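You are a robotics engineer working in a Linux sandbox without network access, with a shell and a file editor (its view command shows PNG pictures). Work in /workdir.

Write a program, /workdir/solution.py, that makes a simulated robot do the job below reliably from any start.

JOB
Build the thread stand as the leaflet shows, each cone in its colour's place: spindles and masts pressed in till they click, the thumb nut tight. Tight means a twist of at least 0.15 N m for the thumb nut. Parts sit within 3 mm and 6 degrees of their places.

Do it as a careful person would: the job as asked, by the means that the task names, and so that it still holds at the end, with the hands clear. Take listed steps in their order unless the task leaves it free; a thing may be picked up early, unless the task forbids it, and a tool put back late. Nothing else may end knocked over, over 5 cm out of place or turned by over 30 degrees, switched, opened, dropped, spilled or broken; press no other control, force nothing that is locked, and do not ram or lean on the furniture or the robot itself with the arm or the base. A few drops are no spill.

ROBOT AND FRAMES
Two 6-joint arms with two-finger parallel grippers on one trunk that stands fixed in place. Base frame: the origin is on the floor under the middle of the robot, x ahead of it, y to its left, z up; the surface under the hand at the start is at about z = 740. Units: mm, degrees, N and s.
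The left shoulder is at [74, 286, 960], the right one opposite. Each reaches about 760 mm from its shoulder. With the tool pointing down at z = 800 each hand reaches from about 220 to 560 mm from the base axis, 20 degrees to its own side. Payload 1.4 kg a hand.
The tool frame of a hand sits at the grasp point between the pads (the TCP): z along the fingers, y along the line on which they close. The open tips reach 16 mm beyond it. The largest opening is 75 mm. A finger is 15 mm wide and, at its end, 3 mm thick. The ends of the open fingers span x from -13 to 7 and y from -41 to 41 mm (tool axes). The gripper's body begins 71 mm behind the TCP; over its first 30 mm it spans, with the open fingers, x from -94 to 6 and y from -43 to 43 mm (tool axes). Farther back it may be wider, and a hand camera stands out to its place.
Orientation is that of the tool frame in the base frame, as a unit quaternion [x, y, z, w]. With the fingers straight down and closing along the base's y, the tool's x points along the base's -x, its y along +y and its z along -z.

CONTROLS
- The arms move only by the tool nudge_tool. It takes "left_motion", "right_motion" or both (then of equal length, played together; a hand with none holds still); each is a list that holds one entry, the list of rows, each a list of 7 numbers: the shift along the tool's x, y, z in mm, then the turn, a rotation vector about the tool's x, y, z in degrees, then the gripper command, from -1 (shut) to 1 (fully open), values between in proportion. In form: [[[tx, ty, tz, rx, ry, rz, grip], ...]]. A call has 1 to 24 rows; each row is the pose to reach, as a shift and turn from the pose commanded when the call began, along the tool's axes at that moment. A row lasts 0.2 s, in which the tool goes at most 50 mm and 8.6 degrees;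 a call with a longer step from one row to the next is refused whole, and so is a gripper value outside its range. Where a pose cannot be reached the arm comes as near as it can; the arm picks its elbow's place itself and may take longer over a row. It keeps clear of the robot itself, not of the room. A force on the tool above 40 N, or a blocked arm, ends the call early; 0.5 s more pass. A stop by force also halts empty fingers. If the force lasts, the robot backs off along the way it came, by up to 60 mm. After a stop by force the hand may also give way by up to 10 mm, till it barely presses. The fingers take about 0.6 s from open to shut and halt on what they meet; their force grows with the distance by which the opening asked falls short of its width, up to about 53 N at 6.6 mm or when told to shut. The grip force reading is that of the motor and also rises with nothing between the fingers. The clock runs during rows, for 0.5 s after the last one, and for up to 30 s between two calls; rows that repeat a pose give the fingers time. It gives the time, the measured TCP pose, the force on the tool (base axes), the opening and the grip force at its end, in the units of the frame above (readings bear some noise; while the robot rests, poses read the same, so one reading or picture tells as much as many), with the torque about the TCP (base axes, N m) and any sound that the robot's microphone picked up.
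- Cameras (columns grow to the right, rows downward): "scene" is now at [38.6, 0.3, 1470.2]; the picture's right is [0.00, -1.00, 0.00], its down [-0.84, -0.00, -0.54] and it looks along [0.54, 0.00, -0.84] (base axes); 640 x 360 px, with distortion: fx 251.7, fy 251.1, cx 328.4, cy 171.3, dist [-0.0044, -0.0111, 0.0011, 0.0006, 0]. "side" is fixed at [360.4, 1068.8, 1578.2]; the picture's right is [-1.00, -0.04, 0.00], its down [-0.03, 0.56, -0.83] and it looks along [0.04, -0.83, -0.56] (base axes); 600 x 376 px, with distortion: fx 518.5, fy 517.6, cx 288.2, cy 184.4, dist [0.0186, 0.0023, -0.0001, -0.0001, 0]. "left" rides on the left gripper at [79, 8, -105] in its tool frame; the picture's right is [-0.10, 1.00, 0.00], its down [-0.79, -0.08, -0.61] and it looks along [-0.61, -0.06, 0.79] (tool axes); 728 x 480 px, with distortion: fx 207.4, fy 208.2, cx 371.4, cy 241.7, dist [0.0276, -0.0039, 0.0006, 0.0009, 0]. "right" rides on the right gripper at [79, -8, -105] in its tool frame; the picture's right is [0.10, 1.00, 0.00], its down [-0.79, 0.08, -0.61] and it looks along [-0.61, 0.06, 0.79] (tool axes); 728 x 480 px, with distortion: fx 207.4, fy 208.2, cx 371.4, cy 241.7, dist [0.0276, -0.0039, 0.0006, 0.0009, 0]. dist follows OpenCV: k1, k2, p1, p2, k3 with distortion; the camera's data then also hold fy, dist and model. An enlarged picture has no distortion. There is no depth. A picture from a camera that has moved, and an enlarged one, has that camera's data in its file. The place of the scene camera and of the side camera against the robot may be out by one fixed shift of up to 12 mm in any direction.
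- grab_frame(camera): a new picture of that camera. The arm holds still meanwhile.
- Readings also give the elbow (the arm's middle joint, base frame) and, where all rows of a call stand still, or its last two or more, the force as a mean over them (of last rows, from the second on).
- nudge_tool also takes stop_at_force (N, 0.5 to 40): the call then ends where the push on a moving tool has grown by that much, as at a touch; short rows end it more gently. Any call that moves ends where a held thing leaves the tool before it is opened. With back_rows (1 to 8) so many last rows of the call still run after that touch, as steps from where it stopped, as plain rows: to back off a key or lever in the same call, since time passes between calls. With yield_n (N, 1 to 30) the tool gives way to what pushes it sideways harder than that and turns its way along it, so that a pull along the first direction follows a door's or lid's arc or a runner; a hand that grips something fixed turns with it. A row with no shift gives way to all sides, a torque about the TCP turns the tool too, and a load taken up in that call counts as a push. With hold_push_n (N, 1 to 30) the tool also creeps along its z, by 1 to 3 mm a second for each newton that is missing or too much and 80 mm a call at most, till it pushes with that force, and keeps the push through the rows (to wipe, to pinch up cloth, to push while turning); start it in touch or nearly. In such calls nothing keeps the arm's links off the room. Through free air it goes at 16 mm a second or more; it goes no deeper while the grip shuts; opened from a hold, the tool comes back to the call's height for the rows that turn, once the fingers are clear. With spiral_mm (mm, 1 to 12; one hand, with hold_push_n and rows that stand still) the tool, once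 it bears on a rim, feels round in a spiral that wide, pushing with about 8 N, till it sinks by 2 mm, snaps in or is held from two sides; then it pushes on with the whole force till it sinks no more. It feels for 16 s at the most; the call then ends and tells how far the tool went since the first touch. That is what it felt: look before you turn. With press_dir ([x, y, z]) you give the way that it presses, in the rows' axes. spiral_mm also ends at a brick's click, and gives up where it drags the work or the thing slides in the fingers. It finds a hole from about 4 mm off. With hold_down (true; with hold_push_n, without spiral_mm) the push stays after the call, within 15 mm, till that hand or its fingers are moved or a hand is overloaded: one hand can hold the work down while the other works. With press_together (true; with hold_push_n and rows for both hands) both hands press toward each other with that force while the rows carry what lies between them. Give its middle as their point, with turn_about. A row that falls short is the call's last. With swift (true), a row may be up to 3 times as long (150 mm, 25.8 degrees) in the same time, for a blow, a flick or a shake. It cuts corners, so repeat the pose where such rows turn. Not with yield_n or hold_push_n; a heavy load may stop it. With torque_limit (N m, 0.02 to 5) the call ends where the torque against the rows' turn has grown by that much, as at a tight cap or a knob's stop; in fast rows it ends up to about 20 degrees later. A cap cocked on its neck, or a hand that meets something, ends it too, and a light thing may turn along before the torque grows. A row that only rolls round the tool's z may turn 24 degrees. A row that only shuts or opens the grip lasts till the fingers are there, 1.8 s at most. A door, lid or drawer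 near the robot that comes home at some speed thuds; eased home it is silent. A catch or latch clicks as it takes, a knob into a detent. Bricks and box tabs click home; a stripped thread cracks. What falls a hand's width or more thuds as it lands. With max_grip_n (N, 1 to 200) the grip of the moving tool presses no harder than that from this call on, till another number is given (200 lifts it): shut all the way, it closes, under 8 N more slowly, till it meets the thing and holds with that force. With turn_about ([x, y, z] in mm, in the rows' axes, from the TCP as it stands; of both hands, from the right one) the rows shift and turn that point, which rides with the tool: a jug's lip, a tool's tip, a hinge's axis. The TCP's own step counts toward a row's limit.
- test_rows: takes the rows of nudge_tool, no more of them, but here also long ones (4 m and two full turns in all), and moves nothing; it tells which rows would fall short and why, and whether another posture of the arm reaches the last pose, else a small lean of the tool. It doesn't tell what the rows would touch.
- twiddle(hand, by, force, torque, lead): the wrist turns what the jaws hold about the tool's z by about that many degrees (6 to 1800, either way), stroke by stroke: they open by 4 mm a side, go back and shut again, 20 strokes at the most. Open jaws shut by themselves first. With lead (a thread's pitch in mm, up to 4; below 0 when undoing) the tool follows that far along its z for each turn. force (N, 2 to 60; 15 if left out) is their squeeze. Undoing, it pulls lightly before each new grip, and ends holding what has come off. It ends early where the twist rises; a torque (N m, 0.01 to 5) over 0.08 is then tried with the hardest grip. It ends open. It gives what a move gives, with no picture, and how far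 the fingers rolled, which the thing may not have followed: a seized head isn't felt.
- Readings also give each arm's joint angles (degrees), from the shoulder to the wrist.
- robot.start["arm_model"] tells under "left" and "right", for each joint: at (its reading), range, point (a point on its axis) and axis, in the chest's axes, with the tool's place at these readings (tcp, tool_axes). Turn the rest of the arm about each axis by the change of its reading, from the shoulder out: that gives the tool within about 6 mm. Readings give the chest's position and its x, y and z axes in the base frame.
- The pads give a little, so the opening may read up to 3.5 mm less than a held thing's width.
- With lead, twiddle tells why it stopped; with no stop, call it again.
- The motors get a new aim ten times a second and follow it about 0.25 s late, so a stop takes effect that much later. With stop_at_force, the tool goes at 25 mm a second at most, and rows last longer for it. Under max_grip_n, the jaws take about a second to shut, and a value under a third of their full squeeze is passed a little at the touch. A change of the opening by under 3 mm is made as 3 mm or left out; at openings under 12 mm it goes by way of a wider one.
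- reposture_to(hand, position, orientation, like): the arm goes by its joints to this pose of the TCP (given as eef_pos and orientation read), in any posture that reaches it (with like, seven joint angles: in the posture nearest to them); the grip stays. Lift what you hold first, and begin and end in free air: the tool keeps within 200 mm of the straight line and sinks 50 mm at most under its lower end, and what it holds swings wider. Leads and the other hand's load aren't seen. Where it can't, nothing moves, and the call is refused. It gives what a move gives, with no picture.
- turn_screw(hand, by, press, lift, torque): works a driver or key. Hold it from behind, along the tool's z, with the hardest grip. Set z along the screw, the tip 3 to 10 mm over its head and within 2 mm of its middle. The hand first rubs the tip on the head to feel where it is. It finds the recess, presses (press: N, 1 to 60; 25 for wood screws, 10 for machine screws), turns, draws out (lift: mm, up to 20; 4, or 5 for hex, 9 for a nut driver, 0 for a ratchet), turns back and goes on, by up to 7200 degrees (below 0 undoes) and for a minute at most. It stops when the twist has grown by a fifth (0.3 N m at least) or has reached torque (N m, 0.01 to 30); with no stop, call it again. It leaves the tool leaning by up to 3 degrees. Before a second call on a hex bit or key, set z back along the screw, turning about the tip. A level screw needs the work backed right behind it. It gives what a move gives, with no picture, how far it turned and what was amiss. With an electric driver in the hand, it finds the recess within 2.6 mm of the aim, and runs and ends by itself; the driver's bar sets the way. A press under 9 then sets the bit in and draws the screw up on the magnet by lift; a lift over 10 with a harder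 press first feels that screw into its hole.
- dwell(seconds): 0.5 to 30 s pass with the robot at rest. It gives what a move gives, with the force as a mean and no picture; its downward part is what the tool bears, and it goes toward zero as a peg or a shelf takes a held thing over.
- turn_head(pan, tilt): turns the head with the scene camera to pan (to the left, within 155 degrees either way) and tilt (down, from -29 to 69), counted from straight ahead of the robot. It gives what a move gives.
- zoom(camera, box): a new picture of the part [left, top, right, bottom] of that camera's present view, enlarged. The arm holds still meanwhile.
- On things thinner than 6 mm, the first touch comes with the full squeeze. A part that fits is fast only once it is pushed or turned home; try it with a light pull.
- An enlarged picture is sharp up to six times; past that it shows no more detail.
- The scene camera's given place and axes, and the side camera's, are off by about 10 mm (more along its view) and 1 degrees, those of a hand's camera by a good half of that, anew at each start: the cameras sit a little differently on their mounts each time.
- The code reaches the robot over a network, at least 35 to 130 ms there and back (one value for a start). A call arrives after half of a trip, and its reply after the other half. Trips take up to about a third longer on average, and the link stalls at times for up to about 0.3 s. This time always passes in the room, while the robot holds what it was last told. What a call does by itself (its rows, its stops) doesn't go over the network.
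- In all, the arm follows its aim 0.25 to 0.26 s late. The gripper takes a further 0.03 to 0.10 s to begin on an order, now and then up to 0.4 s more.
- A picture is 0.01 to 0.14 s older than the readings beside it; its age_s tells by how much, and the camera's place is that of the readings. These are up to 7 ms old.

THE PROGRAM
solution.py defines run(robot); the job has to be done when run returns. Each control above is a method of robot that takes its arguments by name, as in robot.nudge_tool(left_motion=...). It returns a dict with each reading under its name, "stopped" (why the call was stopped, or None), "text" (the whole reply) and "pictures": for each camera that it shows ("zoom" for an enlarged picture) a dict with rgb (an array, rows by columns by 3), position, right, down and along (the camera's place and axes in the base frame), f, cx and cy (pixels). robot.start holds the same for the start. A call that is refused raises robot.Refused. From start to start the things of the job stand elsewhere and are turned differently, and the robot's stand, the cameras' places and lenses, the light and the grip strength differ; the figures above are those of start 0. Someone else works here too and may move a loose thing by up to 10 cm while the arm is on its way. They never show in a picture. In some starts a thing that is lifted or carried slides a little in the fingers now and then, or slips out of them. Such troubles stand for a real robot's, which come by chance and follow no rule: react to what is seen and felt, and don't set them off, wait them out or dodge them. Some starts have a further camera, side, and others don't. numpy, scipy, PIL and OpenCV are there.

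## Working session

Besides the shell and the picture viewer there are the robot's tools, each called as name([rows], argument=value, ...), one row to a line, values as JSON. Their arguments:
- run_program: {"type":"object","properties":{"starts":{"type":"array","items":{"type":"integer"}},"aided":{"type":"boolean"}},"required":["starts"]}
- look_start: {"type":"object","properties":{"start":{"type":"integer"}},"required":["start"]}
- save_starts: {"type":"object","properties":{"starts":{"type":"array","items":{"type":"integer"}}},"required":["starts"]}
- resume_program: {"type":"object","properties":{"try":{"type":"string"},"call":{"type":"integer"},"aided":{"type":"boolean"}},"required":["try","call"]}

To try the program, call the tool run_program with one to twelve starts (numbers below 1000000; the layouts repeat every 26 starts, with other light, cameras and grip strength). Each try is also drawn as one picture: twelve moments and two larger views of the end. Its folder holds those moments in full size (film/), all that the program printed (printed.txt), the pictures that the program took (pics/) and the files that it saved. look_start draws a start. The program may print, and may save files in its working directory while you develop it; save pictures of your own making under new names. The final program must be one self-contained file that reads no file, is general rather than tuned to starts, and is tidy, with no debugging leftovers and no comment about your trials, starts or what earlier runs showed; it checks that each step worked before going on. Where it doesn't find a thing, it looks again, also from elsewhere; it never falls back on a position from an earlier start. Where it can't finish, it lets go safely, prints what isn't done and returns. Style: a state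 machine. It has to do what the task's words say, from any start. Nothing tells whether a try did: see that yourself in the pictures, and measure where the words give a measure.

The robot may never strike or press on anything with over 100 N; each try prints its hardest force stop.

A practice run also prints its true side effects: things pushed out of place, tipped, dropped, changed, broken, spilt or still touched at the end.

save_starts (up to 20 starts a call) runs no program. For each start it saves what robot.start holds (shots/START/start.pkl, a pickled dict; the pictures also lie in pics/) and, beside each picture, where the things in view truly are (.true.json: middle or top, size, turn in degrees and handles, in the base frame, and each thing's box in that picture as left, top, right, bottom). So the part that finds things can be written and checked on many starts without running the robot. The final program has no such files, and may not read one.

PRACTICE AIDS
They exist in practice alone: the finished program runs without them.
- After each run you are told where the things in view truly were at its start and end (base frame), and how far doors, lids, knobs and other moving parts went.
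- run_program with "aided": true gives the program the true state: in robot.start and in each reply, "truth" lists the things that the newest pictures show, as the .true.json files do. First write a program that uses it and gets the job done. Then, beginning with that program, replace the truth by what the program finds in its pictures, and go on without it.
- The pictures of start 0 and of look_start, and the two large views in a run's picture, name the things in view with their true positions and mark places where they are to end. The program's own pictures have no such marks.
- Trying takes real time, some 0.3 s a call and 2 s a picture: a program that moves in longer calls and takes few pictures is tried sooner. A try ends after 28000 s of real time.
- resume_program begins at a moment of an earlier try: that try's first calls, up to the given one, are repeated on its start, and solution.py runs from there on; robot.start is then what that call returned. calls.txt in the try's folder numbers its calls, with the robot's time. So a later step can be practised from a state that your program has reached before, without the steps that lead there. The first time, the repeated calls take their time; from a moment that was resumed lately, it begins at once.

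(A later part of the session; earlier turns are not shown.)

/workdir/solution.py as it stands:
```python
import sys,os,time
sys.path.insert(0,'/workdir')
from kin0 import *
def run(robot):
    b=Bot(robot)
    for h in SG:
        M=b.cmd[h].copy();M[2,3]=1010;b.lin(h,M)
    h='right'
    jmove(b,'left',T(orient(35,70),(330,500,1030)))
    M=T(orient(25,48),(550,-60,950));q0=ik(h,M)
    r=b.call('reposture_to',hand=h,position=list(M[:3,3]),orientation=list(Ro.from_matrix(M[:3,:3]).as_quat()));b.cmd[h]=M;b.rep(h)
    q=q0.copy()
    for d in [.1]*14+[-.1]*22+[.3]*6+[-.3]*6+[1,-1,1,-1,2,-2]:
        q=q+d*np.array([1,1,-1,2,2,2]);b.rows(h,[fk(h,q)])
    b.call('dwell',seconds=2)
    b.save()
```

```bash
cd /workdir && cat src/*.py
```

```text
"""Builds the thread stand as its leaflet shows."""

import functools

import cv2
import numpy as np
from scipy.linalg import block_diag
from scipy.spatial import ConvexHull
from scipy.spatial.transform import Rotation

PIXEL_ORIGIN = -0.5
EDGE_CONTRAST = 0.03
EDGE_NOISE = 2.0
# ---------------------------------------------------------------- geometry

EX, EY, EZ = np.eye(3)
inv = np.linalg.inv
norm = np.linalg.norm


def unit(v):
    v = np.asarray(v, float)
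    return v / np.maximum(norm(v, axis=-1, keepdims=True), 1e-9)


def rotation(vector):
    """Rotation matrix of a rotation vector in degrees."""
    return cv2.Rodrigues(np.radians(np.asarray(vector, float)))[0]


def rotvec(R):
    return Rotation.from_matrix(R).as_rotvec(degrees=True)


def frame(R=None, p=(0, 0, 0)):
    M = np.eye(4)
    if R is not None:
        M[:3, :3] = R
    M[:3, 3] = p
    return M


def shift(x=0.0, y=0.0, z=0.0):
    return frame(None, (x, y, z))


def spin(degrees):
    return frame(rotation(EZ * degrees))


def apply(M, points):
    return np.asarray(points, float) @ M[:3, :3].T + M[:3, 3]


def change(A, B):
    """Shift (mm) and turn (degrees), in world axes, that take pose A to pose B."""
    return np.r_[B[:3, 3] - A[:3, 3], rotvec(B[:3, :3] @ A[:3, :3].T)]


def moved(A, d):
    d = np.asarray(d, float)
    R = rotation(d[3:]) @ A[:3, :3] if len(d) > 3 else A[:3, :3]
    return frame(R, A[:3, 3] + d[:3])


def angle(a, b):
    return float(np.degrees(np.arccos(np.clip(unit(a) @ unit(b), -1, 1))))


def bearing(v):
    return float(np.degrees(np.arctan2(v[1], v[0])))


def heading(degrees):
    return np.array([np.cos(np.radians(degrees)), np.sin(np.radians(degrees)), 0.0])


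def wrap(degrees, period=360.0):
    return (degrees + period / 2) % period - period / 2


def swing(a, b):
    """The smallest rotation that takes direction a to direction b."""
    axis = np.cross(a, b)
    return rotation(unit(axis) * angle(a, b)) if norm(axis) > 1e-9 else np.eye(3)


def aimed(azimuth, pitch, roll=0.0):
    """Tool orientation: fingers towards the azimuth, so far under the horizontal."""
    return rotation(EZ * azimuth) @ rotation(EY * (pitch - 90)) @ np.diag([-1.0, 1, -1]) @ rotation(EZ * roll)
# ---------------------------------------------------------------- shapes

def circle(radius, centre=(0, 0), count=32):
    a = np.arange(count) * 2 * np.pi / count
    return np.c_[np.cos(a), np.sin(a)] * radius + centre


def rectangle(x0, x1, y0, y1, radius=0.0):
    corners = np.array([[x1, y1], [x0, y1], [x0, y0], [x1, y0]], float)
    if not radius:
        return corners
    inner = corners - radius * np.array([[1, 1], [-1, 1], [-1, -1], [1, -1]])
    return np.array([c + radius * heading(90 * k + a)[:2] for k, c in enumerate(inner) for a in range(0, 91, 15)])


def square(side, x=0.0):
    return rectangle(x - side / 2, x + side / 2, -side / 2, side / 2)


def level(outline, z):
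    return np.c_[outline, np.full(len(outline), float(z))]


class Shape:
    """What a thing looks like (edges and round flanks) and the room it takes (convex solids)."""

    def __init__(self, step=1.0):
        self.step = step
        self.edges = np.zeros((0, 12))
        self.flanks = []
        self.solids = []
        self.corners = []

    def edge(self, a, b, normal, other=None):
        a, b = np.asarray(a, float), np.asarray(b, float)
        count = max(1, int(round(norm(b - a) / self.step + 0.01)))
        points = a + np.outer((np.arange(count) + 0.5) / count, b - a)
        rest = np.r_[(b - a) / count, normal, normal if other is None else other]
        self.edges = np.vstack([self.edges, np.c_[points, np.tile(rest, (count, 1))]])
        return self

    def rim(self, outline, z, up=1, hole=False):
        ring = level(outline, z)
        for a, b in zip(ring, np.roll(ring, -1, 0)):
            self.edge(a, b, EZ * up, None if hole else unit(np.cross(b - a, EZ)))
        return self

    def solid(self, points):
        planes = ConvexHull(points).equations
        self.solids.append(planes[np.unique(planes.round(3), axis=0, return_index=True)[1]])
        self.corners.append(np.asarray(points, float))
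        return self

    def prism(self, outline, z0, z1, foot=True, top=True):
        if foot:
            self.rim(outline, z0, -1)
        if top:
            self.rim(outline, z1)
        if len(outline) == 4:
            ring = level(outline, z0)
            for before, a, after in zip(np.roll(ring, 1, 0), ring, np.roll(ring, -1, 0)):
                self.edge(a, a + EZ * (z1 - z0), unit(np.cross(a - before, EZ)), unit(np.cross(after - a, EZ)))
        return self.solid(np.vstack([level(outline, z0), level(outline, z1)]))

    def drum(self, z0, r0, z1, r1, foot=True, top=True):
        if foot:
            self.rim(circle(r0), z0, -1)
        if top:
            self.rim(circle(r1), z1)
        self.flanks.append((z0, r0, z1, r1, max(2, int(round((z1 - z0) / self.step + 0.01)))))
        return self.solid(np.vstack([level(circle(r0, count=16), z0), level(circle(r1, count=16), z1)]))

    def outline(self, eye):
        """Edge points, their steps along the edge, and which of them face an eye at this place."""
        e = self.edges
        sight = unit(eye - e[:, :3])
        facing = [np.maximum((sight * e[:, 6:9]).sum(1), (sight * e[:, 9:]).sum(1)) > 0.08]
        points, steps = [e[:, :3]], [e[:, 3:6]]
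        for z0, r0, z1, r1, count in self.flanks:
            cosine = (r0 + (r1 - r0) * (eye[2] - z0) / (z1 - z0)) / max(norm(eye[:2]), 1e-6)
            for side in (-1, 1):
                out = heading(bearing(eye) + side * np.degrees(np.arccos(np.clip(cosine, -1, 1))))
                a, b = out * r0 + EZ * z0, out * r1 + EZ * z1
                points.append(a + np.outer((np.arange(count) + 0.5) / count, b - a))
                steps.append(np.tile((b - a) / count, (count, 1)))
                facing.append(np.full(count, abs(cosine) < 0.95))
        return np.vstack(points), np.vstack(steps), np.concatenate(facing)

    def hides(self, eye, points, margin):
        """Which points are behind this shape, grown by the margin."""
        hidden = np.zeros(len(points), bool)
        rays = points - eye
        for planes in self.solids:
            room = margin - planes[:, :3] @ eye - planes[:, 3]
            rate = rays @ planes[:, :3].T
            t = room / np.where(np.abs(rate) < 1e-9, 1e-9, rate)
            enter = np.where(rate < 0, t, 0).max(1)
            leave = np.where(rate >= 0, t, 1).min(1)
            hidden |= np.maximum(enter, 0) < np.minimum(leave, 1)
        return hidden

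    def distance(self, points):
        """A lower bound of each point's distance; below zero inside."""
        return np.min([(points @ s[:, :3].T + s[:, 3]).max(1) for s in self.solids], axis=0)

    def ball(self):
        points = np.vstack(self.corners)
        middle = (points.min(0) + points.max(0)) / 2
        return middle, float(norm(points - middle, axis=1).max())
MAT_TOP = 749.0
TABLE_TOP = 740.0
PLATE_TOP = 19.2
SOCKET_X, SOCKET_TOP = 67.0, 44.5
PITCH_Y = 85.0


def base_shape():
    shape = Shape().prism(rectangle(-39.1, 89.8, -130, 130, 20), 2, PLATE_TOP, foot=False)
    shape.prism(square(31.0, SOCKET_X), PLATE_TOP, SOCKET_TOP, foot=False)
    for y in (-PITCH_Y, 0, PITCH_Y):
        shape.rim(circle(4.2, (0, y), 20), PLATE_TOP, hole=True)
    return shape.rim(square(12.55, SOCKET_X), SOCKET_TOP, hole=True)


def mat_shape():
    outline = rectangle(-159.8, 159.8, -420, 420)
    return Shape(2.5).rim(outline, 0, hole=True).solid(np.vstack([level(outline, -9), level(outline, -0.5)]))


SHAPES = {
    'mat': mat_shape(),
    'base': base_shape(),
}
# ---------------------------------------------------------------- seeing

class Body:
    """Anything with a pose: a part, a fixture or a camera."""

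    def __init__(self, kind, pose, shape=None):
        self.kind = kind
        self.pose = pose
        self.shape = shape or SHAPES.get(kind)

    @property
    def at(self):
        return self.pose[:3, 3]

    @property
    def axis(self):
        return self.pose[:3, 2]

    @property
    def middle(self):
        return apply(self.pose, self.shape.ball[0])


def camera_pose(picture):
    u, _, vt = np.linalg.svd(np.array([picture['right'], picture['down'], picture['along']], float).T)
    return frame(u @ vt, picture['position'])


class View:
    """A picture, and the camera (a Body) that took it."""

    def __init__(self, picture, eye):
        self.eye = eye
        self.rgb = np.asarray(picture['rgb'])
        self.size = np.array(self.rgb.shape[1::-1])
        self.f = np.array([picture['f'], picture.get('fy', picture['f'])], float)
        self.c = np.array([picture['cx'], picture['cy']], float) + PIXEL_ORIGIN
        self.dist = np.array(picture.get('dist', np.zeros(5)), float)

    def tone(self):
        return cv2.GaussianBlur(np.log(self.rgb.astype(np.float32) + 25), (0, 0), 0.8)

    def project(self, points):
        """Pixels and depths of world points."""
        c = (np.asarray(points, float) - self.eye.at) @ self.eye.pose[:3, :3]
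        xy = np.clip(c[..., :2] / np.maximum(c[..., 2:], 1.0), -2.6, 2.6)
        if self.dist.any():
            k1, k2, p1, p2, k3 = self.dist
            x, y = xy[..., 0], xy[..., 1]
            r = np.minimum(x * x + y * y, 5.0)
            s = 1 + r * (k1 + r * (k2 + r * k3))
            xy = np.stack([x * s + 2 * p1 * x * y + p2 * (r + 2 * x * x),
                           y * s + 2 * p2 * x * y + p1 * (r + 2 * y * y)], -1)
        return xy * self.f + self.c, c[..., 2]

    def covers(self, points, border=3):
        uv, depth = self.project(points)
        return (depth > 15) & (uv > border).all(-1) & (uv < self.size - 1 - border).all(-1)

    def on_level(self, uv, z):
        """Where the rays of these pixels meet the height z."""
        K = np.array([[self.f[0], 0, self.c[0]], [0, self.f[1], self.c[1]], [0, 0, 1]])
        xy = cv2.undistortPoints(np.asarray(uv, float).reshape(-1, 1, 2), K, self.dist)[:, 0]
        rays = np.c_[xy, np.ones(len(xy))] @ self.eye.pose[:3, :3].T
        points = self.eye.at + rays * ((z - self.eye.at[2]) / np.minimum(rays[:, 2:], -1e-3))
        return points.reshape(np.shape(uv)[:-1] + (3,))

    def sample(self, image, uv):
        uv = np.asarray(uv, np.float32)
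        return cv2.remap(image, uv[..., 0], uv[..., 1], cv2.INTER_LINEAR, borderMode=cv2.BORDER_REPLICATE)


def hidden(eye, points, bodies, margin):
    """Which points one of the bodies hides from an eye at this place."""
    covered = np.zeros(len(points), bool)
    rays = unit(points - eye)
    for body in bodies:
        way = body.middle - eye
        along = rays @ way
        near = (way @ way - np.maximum(along, 0) ** 2 < (body.shape.ball[1] + abs(margin)) ** 2) & ~covered
        if near.any():
            back = inv(body.pose)
            covered[near] = body.shape.hides(apply(back, eye), apply(back, points[near]), margin)
    return covered


class Trace:
    """The visible edge points of one body in one view, and the picture's contrast across them."""

    def __init__(self, view, body, others, spacing=5.0):
        self.view, self.body = view, body
        eye = apply(inv(body.pose), view.eye.at)
        local, steps, facing = body.shape.outline(eye)
        points = apply(body.pose, local)
        index = np.flatnonzero(facing & view.covers(points))
        uv = view.project(points[index])[0]
        along = view.project(apply(body.pose, local[index] + steps[index]))[0] - uv
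        run = np.floor(np.cumsum(norm(along, axis=1)) / spacing)
        keep = np.flatnonzero(np.diff(run, prepend=-1) > 0)
        keep = keep[~body.shape.hides(eye, local[index[keep]], -0.35)]
        keep = keep[~hidden(view.eye.at, points[index[keep]], [b for b in others if b is not body], -0.35)]
        self.index = index[keep]
        self.points, self.uv, self.along = points[self.index], uv[keep], unit(along[keep])
        self.across = self.along @ np.array([[0.0, 1], [-1, 0]])
        self.rate = np.stack([((view.project(self.points + d * 0.2)[0] - self.uv) * self.across).sum(1) / 0.2
                              for d in np.eye(3)], 1)

    def jacobian(self, mover):
        """Pixels across the edge for each millimetre and degree that the mover goes."""
        sign = 1 if mover is self.body else -1 if mover is self.view.eye else 0
        return sign * np.c_[self.rate, np.cross(self.points - mover.at, self.rate) * np.pi / 180]

    def contrast(self, reach):
        """For each point, the step in tone at each pixel from -reach to reach across the edge."""
        offsets = np.arange(-reach - 1, reach + 2)
        grid = self.uv[:, None] + offsets[None, :, None] * self.across[:, None]
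        lanes = [self.view.sample(self.view.tone, grid + k * self.along[:, None]) for k in (-2, 0, 2)]
        mean = sum(lanes) / 3
        across = norm(mean[:, 2:] - mean[:, :-2], axis=2) / 2
        along = norm(lanes[2] - lanes[0], axis=2)[:, 1:-1] / 4
        return np.maximum(across - along, 0)

    def ridges(self, reach):
        """Strength (0 to 1) of the edges found across each point, and their exact offsets."""
        g = self.contrast(reach + 1)
        before, here, after = g[:, :-2], g[:, 1:-1], g[:, 2:]
        peak = (here >= before) & (here > after)
        fine = 0.5 * (after - before) / np.maximum(2 * here - before - after, 1e-6)
        strength = here ** 2 / (here ** 2 + EDGE_CONTRAST ** 2)
        return np.where(peak, strength, 0), np.arange(-reach, reach + 1) + np.where(peak, fine, 0)

    def support(self, slack=1.5):
        """For each point, how clearly the picture has an edge there."""
        if not len(self.uv):
            return np.zeros(0)
        strength, offsets = self.ridges(int(slack + 1))
        return (strength * (np.abs(offsets) <= slack)).max(1)


def spread(mm, degrees):
    """Covariance of a pose; each figure is one number or one per world axis."""
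    return np.diag(np.r_[np.broadcast_to(mm, 3), np.broadcast_to(degrees, 3)].astype(float) ** 2 + 1e-8)


class Fit:
    """Moves bodies and cameras, as far as their covariances allow, till edges and pictures agree."""

    def __init__(self, pairs, free, scenery=()):
        self.pairs = pairs
        self.movers = list(free)
        self.start = [m.pose.copy() for m in self.movers]
        self.prior = block_diag(*free.values())
        self.cov = self.prior
        self.scenery = list(dict.fromkeys([*scenery, *(body for _, body in pairs)]))

    def traces(self, spacing=5.0):
        traces = [Trace(view, body, self.scenery, spacing) for view, body in self.pairs]
        return [t for t in traces if len(t.uv)]

    def jacobian(self, trace):
        return np.hstack([trace.jacobian(m) for m in self.movers])

    def offset(self):
        return np.concatenate([change(a, m.pose) for a, m in zip(self.start, self.movers)])

    def move(self, step):
        for k, mover in enumerate(self.movers):
            mover.pose = moved(mover.pose, step[6 * k:6 * k + 6])

    def search(self, scale=1.0, draws=1500):
        """Tries many poses round the present one and takes the best."""
        traces = self.traces(9.0)
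        if not traces:
            return self
        root = np.linalg.cholesky(self.prior) * scale
        J = np.vstack([self.jacobian(t) for t in traces]) @ root
        doubt = norm(J, axis=1)
        reach = int(np.clip(3 * np.percentile(doubt, 90), 4, 90))
        ridges = np.vstack([t.ridges(reach)[0] for t in traces]).astype(np.float32)
        keep = np.flatnonzero(doubt < reach / 1.5)
        keep = keep[::len(keep) // 400 + 1]
        J, ridges, doubt = J[keep].astype(np.float32), ridges[keep], np.median(doubt)
        rows = np.arange(len(J)) * ridges.shape[1] + reach
        dice = np.random.default_rng(1)
        elite, width = np.zeros((1, len(root)), np.float32), 1.3
        while True:
            blur = max(1.0, 0.3 * width * doubt)
            near = np.exp(-0.5 * (np.subtract.outer(*[np.arange(2 * reach + 1)] * 2) / blur) ** 2)
            field = np.minimum(ridges @ near.astype(np.float32), 1).ravel()
            noise = dice.standard_normal((draws, len(root)), np.float32) * width
            tried = np.vstack([elite, elite[dice.integers(len(elite), size=draws)] + noise])
            cells = np.clip(np.rint(tried @ J.T), -reach, reach).astype(np.int32) + rows
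            score = field[cells].mean(1) - 0.002 * (tried ** 2).sum(1)
            elite = tried[np.argsort(-score)[:25]]
            width *= 0.55
            if width * doubt < 0.7:
                break
        self.move(root @ elite[0])
        return self

    def refine(self, gates=(4.0, 2.5, 1.5, 1.0)):
        information = inv(self.prior)
        for gate in gates:
            traces = self.traces()
            if not traces:
                break
            J = np.vstack([self.jacobian(t) for t in traces])
            found = [t.ridges(int(2 * gate + 2)) for t in traces]
            strength, offsets = (np.vstack(x) for x in zip(*found))
            rows, away, step = np.arange(len(J)), self.offset(), np.zeros(len(self.prior))
            for _ in range(4):
                weight = strength * np.exp(-0.5 * ((offsets - (J @ step)[:, None]) / gate) ** 2)
                best = weight.argmax(1)
                w = weight[rows, best] / EDGE_NOISE ** 2
                self.cov = inv(information + J.T @ (J * w[:, None]))
                step = self.cov @ (J.T @ (w * offsets[rows, best]) - information @ away)
            self.move(step)
        return self

    def support(self, body=None):
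        """The share of a body's visible edges that the pictures confirm, and how many were tested."""
        found = [Trace(v, b, self.scenery).support() for v, b in self.pairs if body in (None, b)]
        found = np.concatenate(found or [np.zeros(0)])
        return (float(found.mean()) if len(found) else 0.0), len(found)

    def doubt(self, mover):
        k = 6 * self.movers.index(mover)
        return self.cov[k:k + 6, k:k + 6]
```

```bash
cd /workdir && cat kin0.py dims.py off.py build.py truth.py
```

```text
import numpy as np, pickle
from scipy.spatial.transform import Rotation as Ro
np.set_printoptions(precision=2,suppress=True,linewidth=150)
SG={'left':1,'right':-1}
LO=np.array([-148,-88,2,-88,2,-118.]);HI=np.array([173,118,175,88,178,118.])
def rot(a,d): return Ro.from_rotvec(np.array(a,float)*np.radians(d)).as_matrix()
def T(R,p):
    M=np.eye(4);M[:3,:3]=R;M[:3,3]=p;return M
def frames(h,q):
    s=SG[h]
    P=np.array([[60,300*s,920],[80,300*s,960],[80,300*s,1224],[325,300*s,1284],[325,300*s,1210],[325,300*s,1210.]])
    A=np.array([[0,0,-s],[0,1,0],[0,1,0],[0,1,0],[s,0,0],[0,0,s]],float)
    M=np.eye(4);out=[]
    for p,a,d in zip(P,A,np.array(q)-[0,0,90,90,90,0]):
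        out.append((M[:3,:3]@p+M[:3,3],M[:3,:3]@a))
        r=rot(a,d);M=M@T(r,p-r@p)
    return M@T(np.diag([-1,1,-1.]),[281,300*s,1043.7]),out
def fk(h,q): return frames(h,q)[0]
def ik(h,M):
    s=SG[h];R=M[:3,:3];x,y,z=R.T
    W=M[:3,3]-44*x-166.3*z-[60,300*s,960]
    az=np.arctan2(W[1],W[0]);Rz=rot([0,0,1],-np.degrees(az))
    w=Rz@W;zz=Rz@z
    q5=90+s*np.degrees(np.arcsin(np.clip(zz[1],-1,1)))
    ph=np.arctan2(-zz[0],-zz[2])
    j=np.array([w[0]-20+74*np.sin(ph),w[2]+74*np.cos(ph)])
    D=np.linalg.norm(j);L=np.hypot(245,60)
    c=(D*D-264**2-L*L)/(2*264*L)
    if c>1: return None
    e=np.arccos(max(c,-1))
    q2=np.degrees(np.arctan2(j[0],j[1])-np.arctan2(L*np.sin(e),264+L*np.cos(e)))
    q3=np.degrees(e+np.arctan2(60,245))
    q4=np.degrees(ph)+180-q2-q3
    q=np.array([-s*np.degrees(az),q2,q3,q4,q5,0])
    E=fk(h,q)[:3,:3].T@R
    q[5]=-s*np.degrees(np.arctan2(E[1,0],E[0,0]))
    return q
def ok(q): return q is not None and (q>=LO).all() and (q<=HI).all()
def orient(az,pitch,roll=0):
    return rot([0,0,1],az)@rot([0,1,0],pitch-90)@np.diag([-1,1,-1.])@rot([0,0,1],roll)
def pose(r,h): return T(Ro.from_quat(r[h+'_orientation']).as_matrix(),r[h+'_eef_pos'])
def joints(r,h): return np.array(r[h+'_joint angles'])[[0,1,3,4,5,6]]
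def diff(A,B): return np.r_[B[:3,3]-A[:3,3],Ro.from_matrix(B[:3,:3]@A[:3,:3].T).as_rotvec(degrees=True)]
class Bot:
    def __init__(s,robot):
        s.rb=robot;s.r=robot.start;s.cmd={h:pose(s.r,h) for h in SG};s.g={h:1. for h in SG};s.log=[];s.n=0
    def call(s,name,**k):
        r=getattr(s.rb,name)(**k);s.n+=1
        if 'time' in r and 'left_eef_pos' in r: s.r=r
        s.log.append((name,k,{a:b for a,b in r.items() if a!='pictures'},{h:s.cmd[h].copy() for h in SG},list(r.get('pictures',{}))))
        return r
    def rows(s,h,Ms,g=None,**k):
        if g is not None: s.g[h]=g
        for i in range(0,len(Ms),24):
            inv=np.linalg.inv(s.cmd[h]);rows=[]
            for M in Ms[i:i+24]:
                D=inv@M;rows.append([*map(float,D[:3,3]),*map(float,Ro.from_matrix(D[:3,:3]).as_rotvec(degrees=True)),s.g[h]])
            s.cmd[h]=M.copy()
            r=s.call('nudge_tool',**{h+'_motion':[rows]},**k)
            if r['stopped']: print('STOP',r['stopped']);break
        return r
    def lin(s,h,M,step=40,g=None,**k):
        A=s.cmd[h];d=diff(A,M);n=int(max(1,np.ceil(np.linalg.norm(d[:3])/step),np.ceil(np.linalg.norm(d[3:])/7)))
        return s.rows(h,[T(Ro.from_rotvec(d[3:]*i/n,degrees=True).as_matrix()@A[:3,:3],A[:3,3]+d[:3]*i/n) for i in range(1,n+1)],g,**k)
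    def rep(s,h,tag=''):
        print(tag,s.n,'t',s.r['time'],'err',diff(s.cmd[h],pose(s.r,h)),'F',s.r[h+'_ft_force'],'fk',diff(fk(h,joints(s.r,h)),pose(s.r,h)))
    def save(s): pickle.dump(s.log,open('log.pkl','wb'))
def project(p,X):
    import cv2
    X=np.atleast_2d(X)-p['position']
    c=np.stack([X@p['right'],X@p['down'],X@p['along']],1)
    K=np.array([[p['f'],0,p['cx']],[0,p.get('fy',p['f']),p['cy']],[0,0,1.]])
    return cv2.projectPoints(c,np.zeros(3),np.zeros(3),K,np.array(p.get('dist',[0]*5),float))[0][:,0],c[:,2]
def zoomat(b,cam,p,X,size):
    (uv,),(d,)=project(p,np.array(X,float));H,W=p['rgb'].shape[:2]
    hh=min(p['f']*size/d/2,H/2);hw=hh*W/H
    u=np.clip(uv[0],hw,W-hw);v=np.clip(uv[1],hh,H-hh)
    return b.call('zoom',camera=cam,box=[float(u-hw),float(v-hh),float(u+hw),float(v+hh)])
def jmove(b,h,M,g=None):
    q0=ik(h,b.cmd[h]);q1=ik(h,M);assert ok(q1),(h,q1)
    for n in range(1,200):
        Ms=[fk(h,q0+(q1-q0)*i/n) for i in range(n+1)]
        if all(np.linalg.norm(d[:3])<42 and np.linalg.norm(d[3:])<7.5 for d in map(diff,Ms,Ms[1:])): break
    return b.rows(h,Ms[1:]+Ms[-1:],g)
from lib import *
import lib
D=dict(matx=340.,maty=900.,matt=9.,bx0=-42.,bx1=88.,by=130.,br=20.,bh=18.,bf=2.,hr=4.3,hy=85.,sx=65.,ss=32.,sh=48.,si=14.,
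 spr=4.,spc=7.,spc0=15.,spc1=18.,spt=93.,blk=24.,blkh=19.,mblk=28.,mblkh=24.,bm0=22.,bmi=12.,sm0=22.,sm1=116.,sm2=130.,smq=11.,smr=3.,
 dr=29.,dri=27.,dh=11.,dhole=8.,df=2.,hr0=17.,hr1=12.5,hz=40.,hcore=8.,hh=4.5,
 c0r=22.,c0=7.,c1r=27.,c2r=19.,c2=98.,c3r=12.,c3i=10.,nr=12.,nh=12.,n0=1.,nhole=3.,colr=11.,colh=3.5,
 gx=65.,gw=9.,gl=98.,gh=12.,ghub=12.,ghubh=16.,gi=6.,gs=8.,gsh=12.,ge=5.)
def make(D):
    d=type('d',(),D);S={}
    S['mat']=Shape(4).rim(rectangle(-d.matx/2,d.matx/2,-d.maty/2,d.maty/2),0,hole=True).solid(np.vstack([level(rectangle(-d.matx/2,d.matx/2,-d.maty/2,d.maty/2),z) for z in(-9,-1)]))
    s=Shape(1).prism(rectangle(d.bx0,d.bx1,-d.by,d.by,d.br),d.bf,d.bh,foot=False).prism(square(d.ss,d.sx),d.bh,d.sh,foot=False).rim(square(d.si,d.sx),d.sh,hole=True)
    for y in(-d.hy,0,d.hy): s.rim(circle(d.hr,(0,y),20),d.bh,hole=True)
    S['base']=s
    S['spindle']=Shape().drum(d.spc0,d.spc,d.spc1,d.spc).drum(d.spc1,d.spr,d.spt,d.spr,False,False).drum(d.spt,d.spr,99,1.5,False,True)
    S['block']=Shape().prism(square(d.blk),0,d.blkh)
    S['mblock']=Shape().prism(square(d.mblk),0,d.mblkh)
    S['black']=Shape().prism(square(18),d.bm0,132).rim(square(d.bmi),132,hole=True)
    S['silver']=Shape().prism(square(16),d.sm0,d.sm1).prism(square(d.smq),d.sm1,d.sm2,False,False).drum(d.sm2+1,d.smr,148,d.smr,False)
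    S['dish']=Shape().drum(0,d.dr,d.dh,d.dr).rim(circle(d.dri),d.dh,hole=True)
    s=Shape().rim(circle(d.hh),45,hole=True).rim(circle(d.hcore),45,hole=True)
    for k in range(8):
        o=heading(45*k);t=heading(45*k+90)
        for sg in(-1,1): s.edge(o*d.hr0+t*sg,o*d.hr1+t*sg+EZ*d.hz,o,t*sg)
    S['holder']=s.solid(np.vstack([level(circle(d.hr0-3,count=8),0),level(circle(d.hr1-3,count=8),44)]))
    S['cone']=Shape().drum(0,d.c0r,d.c0,d.c0r-.5,True,False).drum(d.c0,d.c1r,d.c2,d.c2r).drum(d.c2,d.c3r+.5,105,d.c3r).rim(circle(d.c3i),105,hole=True)
    S['nut']=Shape().drum(d.n0,d.nr,d.nh,d.nr).rim(circle(d.nhole),d.nh,hole=True)
    S['collar']=Shape().drum(0.5,d.colr,7.5,d.colr).rim(circle(d.colh),8,hole=True)
    s=Shape().prism(square(2*d.ghub),0,d.ghubh).rim(square(2*d.gi),d.ghubh,hole=True).prism(rectangle(-d.gx-d.gw,-d.gx+d.gw,-d.gl,d.gl),0,d.gh).prism(rectangle(-d.gx,-d.ghub+1,-d.gs,d.gs),0,d.gsh)
    for y in(-85,0,85): s.rim(circle(d.ge,(-d.gx,y),16),d.gh+1,hole=True)
    S['guide']=s
    return S
import json,glob,pickle,os,sys
from lib import *
import lib
from mont import mont
np.set_printoptions(precision=2,suppress=True,linewidth=170)
def loadpic(f):
    d=json.load(open(f.replace('.png','.json')));d['rgb']=cv2.imread(f)[:,:,::-1].copy();return d
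def draw(view,bodies,scenery=(),sc=1,flip=False):
    im=cv2.resize(view.rgb[:,:,::-1],None,fx=sc,fy=sc,interpolation=cv2.INTER_CUBIC)
    for b in bodies:
        t=Trace(view,b,[*bodies,*scenery],5/sc)
        for uv,s in zip(t.uv,t.support()):
            u,v=np.rint((uv+.5)*sc-.5).astype(int);im[v,u]=(0,255,0) if s>.4 else (0,0,255)
    return im[::-1,::-1].copy() if flip else im
import glob,sys,re
def build(dev):
    out=[]
    for f in sorted(glob.glob('/workdir/src/*.py')):
        if f.endswith('_dev.py') and not dev: continue
        L=open(f).read().rstrip('\n').split('\n')
        if not dev: L=[l for l in L if not l.rstrip().endswith('#DEV')]
        out.append('\n'.join(L))
    return '\n\n\n'.join(out)+'\n'
open('/workdir/lib.py','w').write(build(True))
if len(sys.argv)>1: open('/workdir/solution.py','w').write(build(sys.argv[1]=='dev'))
import json,glob,sys
def truth(s):
    T={}
    for f in glob.glob(f'shots/{s}/pics/*.true.json'):
        d=json.load(open(f))
        for t in d['things']:
            T[(t['name'],tuple(t.get('centre',t.get('top',[0]))))]=t
    return T
if __name__=='__main__':
  for s in sys.argv[1:]:
    print('==',s)
    for k,t in sorted(truth(s).items()):
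        print('  ',{a:b for a,b in t.items() if a!='box'})
```

```bash
cd /workdir && python3 truth.py 0 4 12; ls shots/0 shots/0/pics runs runs/007_start1; cat mont.py; nproc; free -g
```

```text
== 0
   {'name': 'black mast', 'centre': [455.0, -300.0, 818.0], 'size': [18.0, 18.0, 132.0], 'yaw': -90.0, 'tilt': 0, 'foot_top_z': [752.0, 884.0]}
   {'name': 'cone dish', 'centre': [356.0, 257.0, 754.0], 'size': [58.0, 58.0, 11.0], 'yaw': 5.0, 'tilt': 0, 'foot_top_z': [749.0, 760.0]}
   {'name': 'cone dish', 'centre': [357.0, 343.0, 750.0], 'size': [58.0, 58.0, 11.0], 'yaw': -169.0, 'tilt': 10, 'foot_top_z': [739.0, 762.0]}
   {'name': 'cone dish', 'centre': [568.0, 101.0, 754.0], 'size': [58.0, 58.0, 11.0], 'yaw': -35.0, 'tilt': 0, 'foot_top_z': [749.0, 760.0]}
   {'name': 'cone holder', 'centre': [326.0, 29.0, 771.0], 'size': [34.0, 34.0, 45.0], 'yaw': 15.0, 'tilt': 0, 'foot_top_z': [749.0, 794.0]}
   {'name': 'cone holder', 'centre': [523.0, 180.0, 771.0], 'size': [34.0, 34.0, 45.0], 'yaw': 39.0, 'tilt': 0, 'foot_top_z': [749.0, 794.0]}
   {'name': 'cone holder', 'centre': [720.0, 309.0, 762.0], 'size': [34.0, 34.0, 45.0], 'yaw': 75.0, 'tilt': 0, 'foot_top_z': [740.0, 785.0]}
   {'name': 'navy thread cone', 'centre': [702.0, 185.0, 792.0], 'size': [54.0, 54.0, 105.0], 'yaw': 54.0, 'tilt': 0, 'foot_top_z': [740.0, 845.0]}
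   {'name': 'pink thread cone', 'centre': [473.0, 371.0, 792.0], 'size': [54.0, 54.0, 105.0], 'yaw': 176.0, 'tilt': 0, 'foot_top_z': [740.0, 845.0]}
   {'name': 'silver mast', 'centre': [455.0, -375.0, 826.0], 'size': [16.0, 16.0, 148.0], 'yaw': -90.0, 'tilt': 0, 'foot_top_z': [752.0, 900.0]}
   {'name': 'spacer collar', 'centre': [380.0, -465.0, 761.0], 'size': [22.0, 22.0, 8.0], 'yaw': -90.0, 'tilt': 0, 'foot_top_z': [757.0, 765.0]}
   {'name': 'spindle', 'centre': [380.0, -400.0, 802.0], 'size': [14.0, 14.0, 99.0], 'yaw': -90.0, 'tilt': 0, 'foot_top_z': [753.0, 852.0]}
   {'name': 'spindle', 'centre': [380.0, -345.0, 802.0], 'size': [14.0, 14.0, 99.0], 'yaw': -90.0, 'tilt': 0, 'foot_top_z': [753.0, 852.0]}
   {'name': 'spindle', 'centre': [380.0, -290.0, 802.0], 'size': [14.0, 14.0, 99.0], 'yaw': -90.0, 'tilt': 0, 'foot_top_z': [753.0, 852.0]}
   {'name': 'thread guide', 'centre': [538.0, -512.0, 757.0], 'size': [196.0, 88.0, 16.0], 'yaw': -72.0, 'tilt': 0, 'foot_top_z': [749.0, 765.0]}
   {'name': 'yellow thread cone', 'centre': [518.0, 258.0, 801.0], 'size': [54.0, 54.0, 105.0], 'yaw': -105.0, 'tilt': 0, 'foot_top_z': [749.0, 854.0]}
== 4
   {'name': 'black mast', 'centre': [455.0, -250.0, 818.0], 'size': [18.0, 18.0, 132.0], 'yaw': -90.0, 'tilt': 0, 'foot_top_z': [752.0, 884.0]}
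   {'name': 'cone dish', 'centre': [372.0, 35.0, 754.0], 'size': [58.0, 58.0, 11.0], 'yaw': -23.0, 'tilt': 0, 'foot_top_z': [749.0, 760.0]}
   {'name': 'cone dish', 'centre': [499.0, 381.0, 752.0], 'size': [58.0, 58.0, 11.0], 'yaw': -151.0, 'tilt': 14, 'foot_top_z': [737.0, 767.0]}
   {'name': 'cone dish', 'centre': [529.0, 169.0, 754.0], 'size': [58.0, 58.0, 11.0], 'yaw': -26.0, 'tilt': 0, 'foot_top_z': [749.0, 760.0]}
   {'name': 'cone holder', 'centre': [379.0, 362.0, 771.0], 'size': [34.0, 34.0, 45.0], 'yaw': -172.0, 'tilt': 0, 'foot_top_z': [749.0, 794.0]}
   {'name': 'cone holder', 'centre': [442.0, 242.0, 771.0], 'size': [34.0, 34.0, 45.0], 'yaw': -10.0, 'tilt': 0, 'foot_top_z': [749.0, 794.0]}
   {'name': 'cone holder', 'centre': [449.0, 149.0, 771.0], 'size': [34.0, 34.0, 45.0], 'yaw': 127.0, 'tilt': 0, 'foot_top_z': [749.0, 794.0]}
   {'name': 'navy thread cone', 'centre': [791.0, 197.0, 792.0], 'size': [54.0, 54.0, 105.0], 'yaw': 143.0, 'tilt': 0, 'foot_top_z': [740.0, 845.0]}
   {'name': 'pink thread cone', 'centre': [632.0, 174.0, 801.0], 'size': [54.0, 54.0, 105.0], 'yaw': -99.0, 'tilt': 0, 'foot_top_z': [749.0, 854.0]}
   {'name': 'silver mast', 'centre': [455.0, -325.0, 826.0], 'size': [16.0, 16.0, 148.0], 'yaw': -90.0, 'tilt': 0, 'foot_top_z': [752.0, 900.0]}
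   {'name': 'spacer collar', 'centre': [380.0, -415.0, 761.0], 'size': [22.0, 22.0, 8.0], 'yaw': -90.0, 'tilt': 0, 'foot_top_z': [757.0, 765.0]}
   {'name': 'spindle', 'centre': [380.0, -350.0, 802.0], 'size': [14.0, 14.0, 99.0], 'yaw': -90.0, 'tilt': 0, 'foot_top_z': [753.0, 852.0]}
   {'name': 'spindle', 'centre': [380.0, -295.0, 802.0], 'size': [14.0, 14.0, 99.0], 'yaw': -90.0, 'tilt': 0, 'foot_top_z': [753.0, 852.0]}
   {'name': 'spindle', 'centre': [380.0, -240.0, 802.0], 'size': [14.0, 14.0, 99.0], 'yaw': -90.0, 'tilt': 0, 'foot_top_z': [753.0, 852.0]}
   {'name': 'thread guide', 'centre': [577.0, -311.0, 757.0], 'size': [196.0, 88.0, 16.0], 'yaw': 54.0, 'tilt': 0, 'foot_top_z': [749.0, 765.0]}
   {'name': 'yellow thread cone', 'centre': [722.0, 366.0, 762.0], 'size': [54.0, 54.0, 105.0], 'yaw': 98.0, 'tilt': 95, 'foot_top_z': [722.0, 801.0]}
== 12
   {'name': 'black mast', 'centre': [455.0, -250.0, 818.0], 'size': [18.0, 18.0, 132.0], 'yaw': -90.0, 'tilt': 0, 'foot_top_z': [752.0, 884.0]}
   {'name': 'cone dish', 'centre': [349.0, -20.0, 754.0], 'size': [58.0, 58.0, 11.0], 'yaw': -108.0, 'tilt': 0, 'foot_top_z': [749.0, 760.0]}
   {'name': 'cone dish', 'centre': [432.0, 133.0, 754.0], 'size': [58.0, 58.0, 11.0], 'yaw': 46.0, 'tilt': 0, 'foot_top_z': [749.0, 760.0]}
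   {'name': 'cone dish', 'centre': [600.0, 352.0, 754.0], 'size': [58.0, 58.0, 11.0], 'yaw': 178.0, 'tilt': 0, 'foot_top_z': [749.0, 760.0]}
   {'name': 'cone holder', 'centre': [341.0, 184.0, 771.0], 'size': [34.0, 34.0, 45.0], 'yaw': -12.0, 'tilt': 0, 'foot_top_z': [749.0, 794.0]}
   {'name': 'cone holder', 'centre': [392.0, 253.0, 771.0], 'size': [34.0, 34.0, 45.0], 'yaw': -55.0, 'tilt': 0, 'foot_top_z': [749.0, 794.0]}
   {'name': 'cone holder', 'centre': [681.0, 117.0, 754.0], 'size': [34.0, 34.0, 45.0], 'yaw': 80.0, 'tilt': 94, 'foot_top_z': [730.0, 778.0]}
   {'name': 'navy thread cone', 'centre': [488.0, 245.0, 801.0], 'size': [54.0, 54.0, 105.0], 'yaw': 69.0, 'tilt': 0, 'foot_top_z': [749.0, 854.0]}
   {'name': 'pink thread cone', 'centre': [586.0, 196.0, 801.0], 'size': [54.0, 54.0, 105.0], 'yaw': 81.0, 'tilt': 0, 'foot_top_z': [749.0, 854.0]}
   {'name': 'silver mast', 'centre': [455.0, -325.0, 826.0], 'size': [16.0, 16.0, 148.0], 'yaw': -90.0, 'tilt': 0, 'foot_top_z': [752.0, 900.0]}
   {'name': 'spacer collar', 'centre': [380.0, -415.0, 761.0], 'size': [22.0, 22.0, 8.0], 'yaw': -90.0, 'tilt': 0, 'foot_top_z': [757.0, 765.0]}
   {'name': 'spindle', 'centre': [380.0, -350.0, 802.0], 'size': [14.0, 14.0, 99.0], 'yaw': -90.0, 'tilt': 0, 'foot_top_z': [753.0, 852.0]}
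   {'name': 'spindle', 'centre': [380.0, -295.0, 802.0], 'size': [14.0, 14.0, 99.0], 'yaw': -90.0, 'tilt': 0, 'foot_top_z': [753.0, 852.0]}
   {'name': 'spindle', 'centre': [380.0, -240.0, 802.0], 'size': [14.0, 14.0, 99.0], 'yaw': -90.0, 'tilt': 0, 'foot_top_z': [753.0, 852.0]}
   {'name': 'thread guide', 'centre': [410.0, -506.0, 753.0], 'size': [196.0, 88.0, 16.0], 'yaw': -167.0, 'tilt': 6, 'foot_top_z': [738.0, 768.0]}
   {'name': 'yellow thread cone', 'centre': [758.0, 215.0, 792.0], 'size': [54.0, 54.0, 105.0], 'yaw': -106.0, 'tilt': 0, 'foot_top_z': [740.0, 845.0]}
runs:
003_start1
004_start1
005_start1
006_start1
007_start1
008_start1
008_start14
008_start5
009_start1

runs/007_start1:
calls.txt
film
film.png
log.pkl
pics
printed.txt
solution.py

shots/0:
pics
start.pkl

shots/0/pics:
000_left.json
000_left.png
000_left.true.json
000_right.json
000_right.png
000_right.true.json
000_scene.json
000_scene.png
000_scene.true.json
000_side.json
000_side.png
000_side.true.json
import cv2,numpy as np,sys
def mont(files,cols=2,out='tmp/m.png',scale=1.0,label=True):
    ims=[cv2.imread(f) if isinstance(f,str) else f for f in files]
    h=max(i.shape[0] for i in ims); w=max(i.shape[1] for i in ims)
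    rows=(len(ims)+cols-1)//cols
    M=np.zeros((rows*h,cols*w,3),np.uint8)
    for k,i in enumerate(ims):
        i=i.copy()
        if i.ndim==2: i=cv2.cvtColor(i,cv2.COLOR_GRAY2BGR)
        if label and isinstance(files[k],str): cv2.putText(i,files[k].split('/')[-1],(3,14),0,0.5,(0,255,255),1)
        M[k//cols*h:k//cols*h+i.shape[0],k%cols*w:k%cols*w+i.shape[1]]=i
    if scale!=1: M=cv2.resize(M,None,fx=scale,fy=scale,interpolation=cv2.INTER_AREA if scale<1 else cv2.INTER_CUBIC)
    cv2.imwrite(out,M)
if __name__=='__main__':
    mont(sys.argv[3:],int(sys.argv[1]),scale=float(sys.argv[2]))
2
               total        used        free      shared  buff/cache   available
Mem:               3           0           3           0           0           3
Swap:              0           0           0
```

View /workdir/start0/pics/000_scene.png

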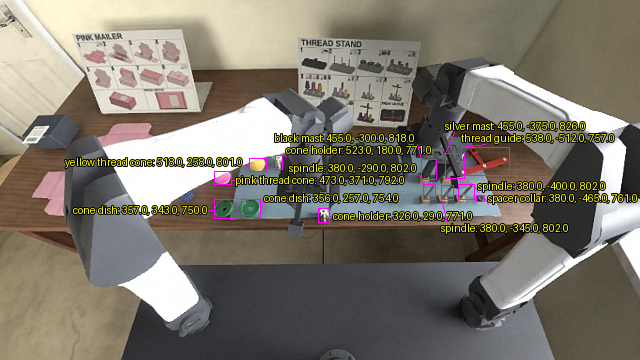

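View /workdir/start0/pics/000_side.png

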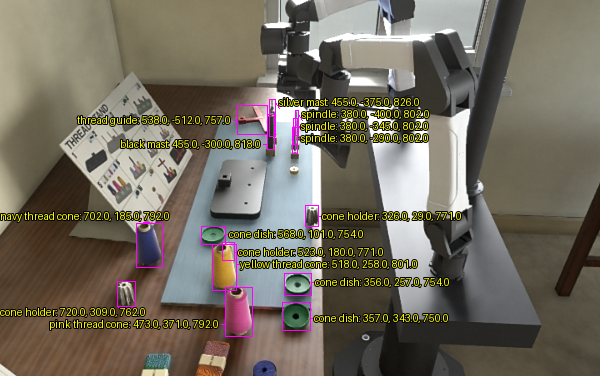

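```bash
cd /workdir && ls runs/*/pics | head -150; head -60 runs/007_start1/calls.txt | cut -c1-200; cat runs/007_start1/solution.py; cat tmp/b.pkl | head -c 0; python3 -c "
import pickle
d=pickle.load(open('tmp/b.pkl','rb'));print(type(d), d if isinstance(d,dict) else [type(x) for x in d])" | cut -c1-3000
```

```text
runs/003_start1/pics:
000_left.json
000_left.png
000_right.json
000_right.png
000_scene.json
000_scene.png
000_side.json
000_side.png

runs/004_start1/pics:
000_left.json
000_left.png
000_right.json
000_right.png
000_scene.json
000_scene.png
000_side.json
000_side.png
001_zoom.json
001_zoom.png
002_zoom.json
002_zoom.png
003_zoom.json
003_zoom.png
004_zoom.json
004_zoom.png
005_zoom.json
005_zoom.png
006_zoom.json
006_zoom.png
007_zoom.json
007_zoom.png
008_zoom.json
008_zoom.png
009_zoom.json
009_zoom.png
010_zoom.json
010_zoom.png

runs/005_start1/pics:
000_left.json
000_left.png
000_right.json
000_right.png
000_scene.json
000_scene.png
000_side.json
000_side.png
002_right.json
002_right.png
004_right.json
004_right.png
006_right.json
006_right.png
009_right.json
009_right.png
039_scene.json
039_scene.png

runs/006_start1/pics:
000_left.json
000_left.png
000_right.json
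000_right.png
000_scene.json
000_scene.png
000_side.json
000_side.png
006_right.json
006_right.png
008_right.json
008_right.png
009_zoom.json
009_zoom.png
011_zoom.json
011_zoom.png
014_zoom.json
014_zoom.png
016_zoom.json
016_zoom.png
018_zoom.json
018_zoom.png
020_zoom.json
020_zoom.png
023_zoom.json
023_zoom.png
025_zoom.json
025_zoom.png
029_zoom.json
029_zoom.png

runs/007_start1/pics:
000_left.json
000_left.png
000_right.json
000_right.png
000_scene.json
000_scene.png
000_side.json
000_side.png
001_zoom.json
001_zoom.png
002_zoom.json
002_zoom.png
003_zoom.json
003_zoom.png
004_zoom.json
004_zoom.png
005_zoom.json
005_zoom.png
006_zoom.json
006_zoom.png
007_zoom.json
007_zoom.png
008_zoom.json
008_zoom.png
010_right.json
010_right.png
011_zoom.json
011_zoom.png
012_zoom.json
012_zoom.png
013_zoom.json
013_zoom.png
015_right.json
015_right.png
016_zoom.json
016_zoom.png
017_zoom.json
017_zoom.png
018_zoom.json
018_zoom.png
022_right.json
022_right.png
023_zoom.json
023_zoom.png
024_zoom.json
024_zoom.png
025_zoom.json
025_zoom.png
026_zoom.json
026_zoom.png
029_right.json
029_right.png
030_zoom.json
030_zoom.png
031_zoom.json
031_zoom.png
032_zoom.json
1 0.1 s zoom
2 0.2 s zoom
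3 0.2 s zoom
4 0.3 s zoom
5 0.4 s zoom
6 0.5 s zoom
7 0.6 s zoom
8 0.6 s zoom
9 2.6 s nudge_tool
10 2.7 s grab_frame
11 2.8 s zoom
12 2.9 s zoom
13 2.9 s zoom
14 4.7 s nudge_tool
15 4.8 s grab_frame
16 4.9 s zoom
17 5.0 s zoom
18 5.0 s zoom
19 7.0 s nudge_tool
20 8.8 s nudge_tool
21 8.9 s grab_frame
22 9.0 s zoom
23 9.0 s zoom
24 9.1 s zoom
25 9.2 s zoom
26 11.2 s nudge_tool
27 11.3 s grab_frame
28 11.3 s zoom
29 11.4 s zoom
30 11.5 s zoom
31 13.5 s nudge_tool
32 13.6 s grab_frame
33 13.6 s zoom
34 13.7 s zoom
35 13.8 s zoom
36 13.9 s zoom
37 15.6 s nudge_tool
38 15.6 s grab_frame
39 15.7 s zoom
40 15.8 s zoom
41 17.4 s nudge_tool
42 17.4 s grab_frame
43 17.5 s zoom
44 17.6 s zoom
45 20.0 s nudge_tool
46 21.6 s nudge_tool
47 22.8 s nudge_tool
48 23.6 s nudge_tool
49 25.2 s nudge_tool
50 29.3 s nudge_tool
51 30.3 s nudge_tool
52 31.7 s nudge_tool
53 33.0 s nudge_tool
54 35.0 s nudge_tool
55 35.1 s zoom
import sys,os,time
sys.path.insert(0,'/workdir')
from kin0 import *
def run(robot):
    b=Bot(robot);t0=time.time()
    sc=robot.start['pictures']['scene']
    for X,s in [((560,0,760),170),((470,-260,800),200),((620,-350,760),150),((450,350,760),200),((370,-400,750),100),((700,-400,750),100),((370,400,750),100),((700,400,750),100)]: zoomat(b,'scene',sc,X,s)
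    print('t',time.time()-t0)
    def view(h,p,az,t,zs,roll=0):
        jmove(b,h,T(orient(az,t,roll),p));b.rep(h,p)
        pic=b.call('grab_frame',camera=h)['pictures'][h]
        for X,s in zs: zoomat(b,h,pic,X,s)
    view('right',(330,-300,900),0,55,[((430,-245,800),130),((505,-240,820),190),((430,-365,760),50)])
    view('right',(440,-420,850),30,48,[((430,-365,760),50),((553,-385,755),50),((630,-341,757),160)])
    jmove(b,'right',T(orient(0,70),(440,-420,960)))
    view('right',(600,-340,950),0,62,[((630,-341,757),160),((553,-385,755),50),((505,-275,895),50),((505,-200,884),50)])
    view('right',(560,-100,950),20,55,[((560,0,760),200),((615,0,790),70),((450,-99,755),80)])
    view('left',(400,330,900),0,70,[((410,318,770),80),((503,395,755),80),((514,306,770),80),((411,186,800),150)])
    view('left',(530,250,920),-20,50,[((560,0,760),200),((676,207,800),140)])
    view('left',(560,100,880),-25,45,[((560,0,760),200),((615,0,790),70)])
    print('t',time.time()-t0)
    jmove(b,'left',T(orient(0,70),(400,330,950)))
    h='right'
    for p,az,t in [((560,0,900),0,45),((612,0,830),0,45),((612,0,792),0,45)]:
        r=b.lin(h,T(orient(az,t),p));b.rep(h,p)
    r=b.rows(h,[b.cmd[h]]*3,g=-1)
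    M=b.cmd[h].copy();M[:3,3]+=(-15,90,0)
    b.lin(h,M,step=4);b.rep(h)
    b.cmd[h]=b.cmd[h]; b.lin(h,pose(b.r,h))
    b.rows(h,[b.cmd[h]]*3,g=1)
    b.lin(h,T(orient(20,50),(560,40,900)))
    b.lin(h,T(orient(20,60),(450,-200,980)))
    zoomat(b,'scene',sc,(560,0,760),300)
    b.save()
<class 'tuple'> [<class 'dict'>, <class 'list'>, <class 'list'>]
```

```bash
cd /workdir && python3 mont.py 3 0.9 runs/004_start1/pics/00[1-6]_zoom.png && cp tmp/m.png tmp/m1.png; python3 mont.py 3 0.8 runs/007_start1/pics/0{11,12,13,16,17,18,24,25,26}_zoom.png; python3 -c "
import pickle
d=pickle.load(open('tmp/b.pkl','rb'));print({k:round(v,1) for k,v in d[0].items()})"
```

```text
{'matx': np.float64(319.6), 'maty': np.float64(840.0), 'matt': np.float64(9.0), 'bx0': np.float64(-39.1), 'bx1': np.float64(89.8), 'by': np.float64(130.0), 'br': np.float64(19.9), 'bh': np.float64(19.2), 'bf': np.float64(2.0), 'hr': np.float64(4.2), 'hy': np.float64(85.0), 'sx': np.float64(67.0), 'ss': np.float64(31.0), 'sh': np.float64(44.5), 'si': np.float64(12.5), 'spr': np.float64(3.8), 'spc': np.float64(6.7), 'spc0': np.float64(14.0), 'spc1': np.float64(17.0), 'spt': np.float64(95.2), 'blk': np.float64(24.7), 'blkh': np.float64(17.8), 'mblk': np.float64(28.4), 'mblkh': np.float64(24.5), 'bm0': np.float64(22.4), 'bmi': np.float64(12.8), 'sm0': np.float64(22.5), 'sm1': np.float64(111.7), 'sm2': np.float64(130.0), 'smq': np.float64(10.1), 'smr': np.float64(2.0), 'dr': np.float64(28.2), 'dri': np.float64(28.2), 'dh': np.float64(10.5), 'dhole': np.float64(8.0), 'df': np.float64(2.0), 'hr0': np.float64(17.3), 'hr1': np.float64(13.9), 'hz': np.float64(40.1), 'hcore': np.float64(8.0), 'hh': np.float64(4.4), 'c0r': np.float64(20.2), 'c0': np.float64(6.1), 'c1r': np.float64(27.9), 'c2r': np.float64(19.7), 'c2':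 np.float64(96.1), 'c3r': np.float64(10.2), 'c3i': np.float64(10.3), 'nr': np.float64(12.5), 'nh': np.float64(14.2), 'n0': np.float64(3.8), 'nhole': np.float64(3.3), 'colr': np.float64(10.9), 'colh': np.float64(4.1), 'gx': np.float64(66.9), 'gw': np.float64(9.0), 'gl': np.float64(97.8), 'gh': np.float64(9.8), 'ghub': np.float64(11.7), 'ghubh': np.float64(15.8), 'gi': np.float64(5.4), 'gs': np.float64(7.6), 'gsh': np.float64(9.7), 'ge': np.float64(5.8)}
```

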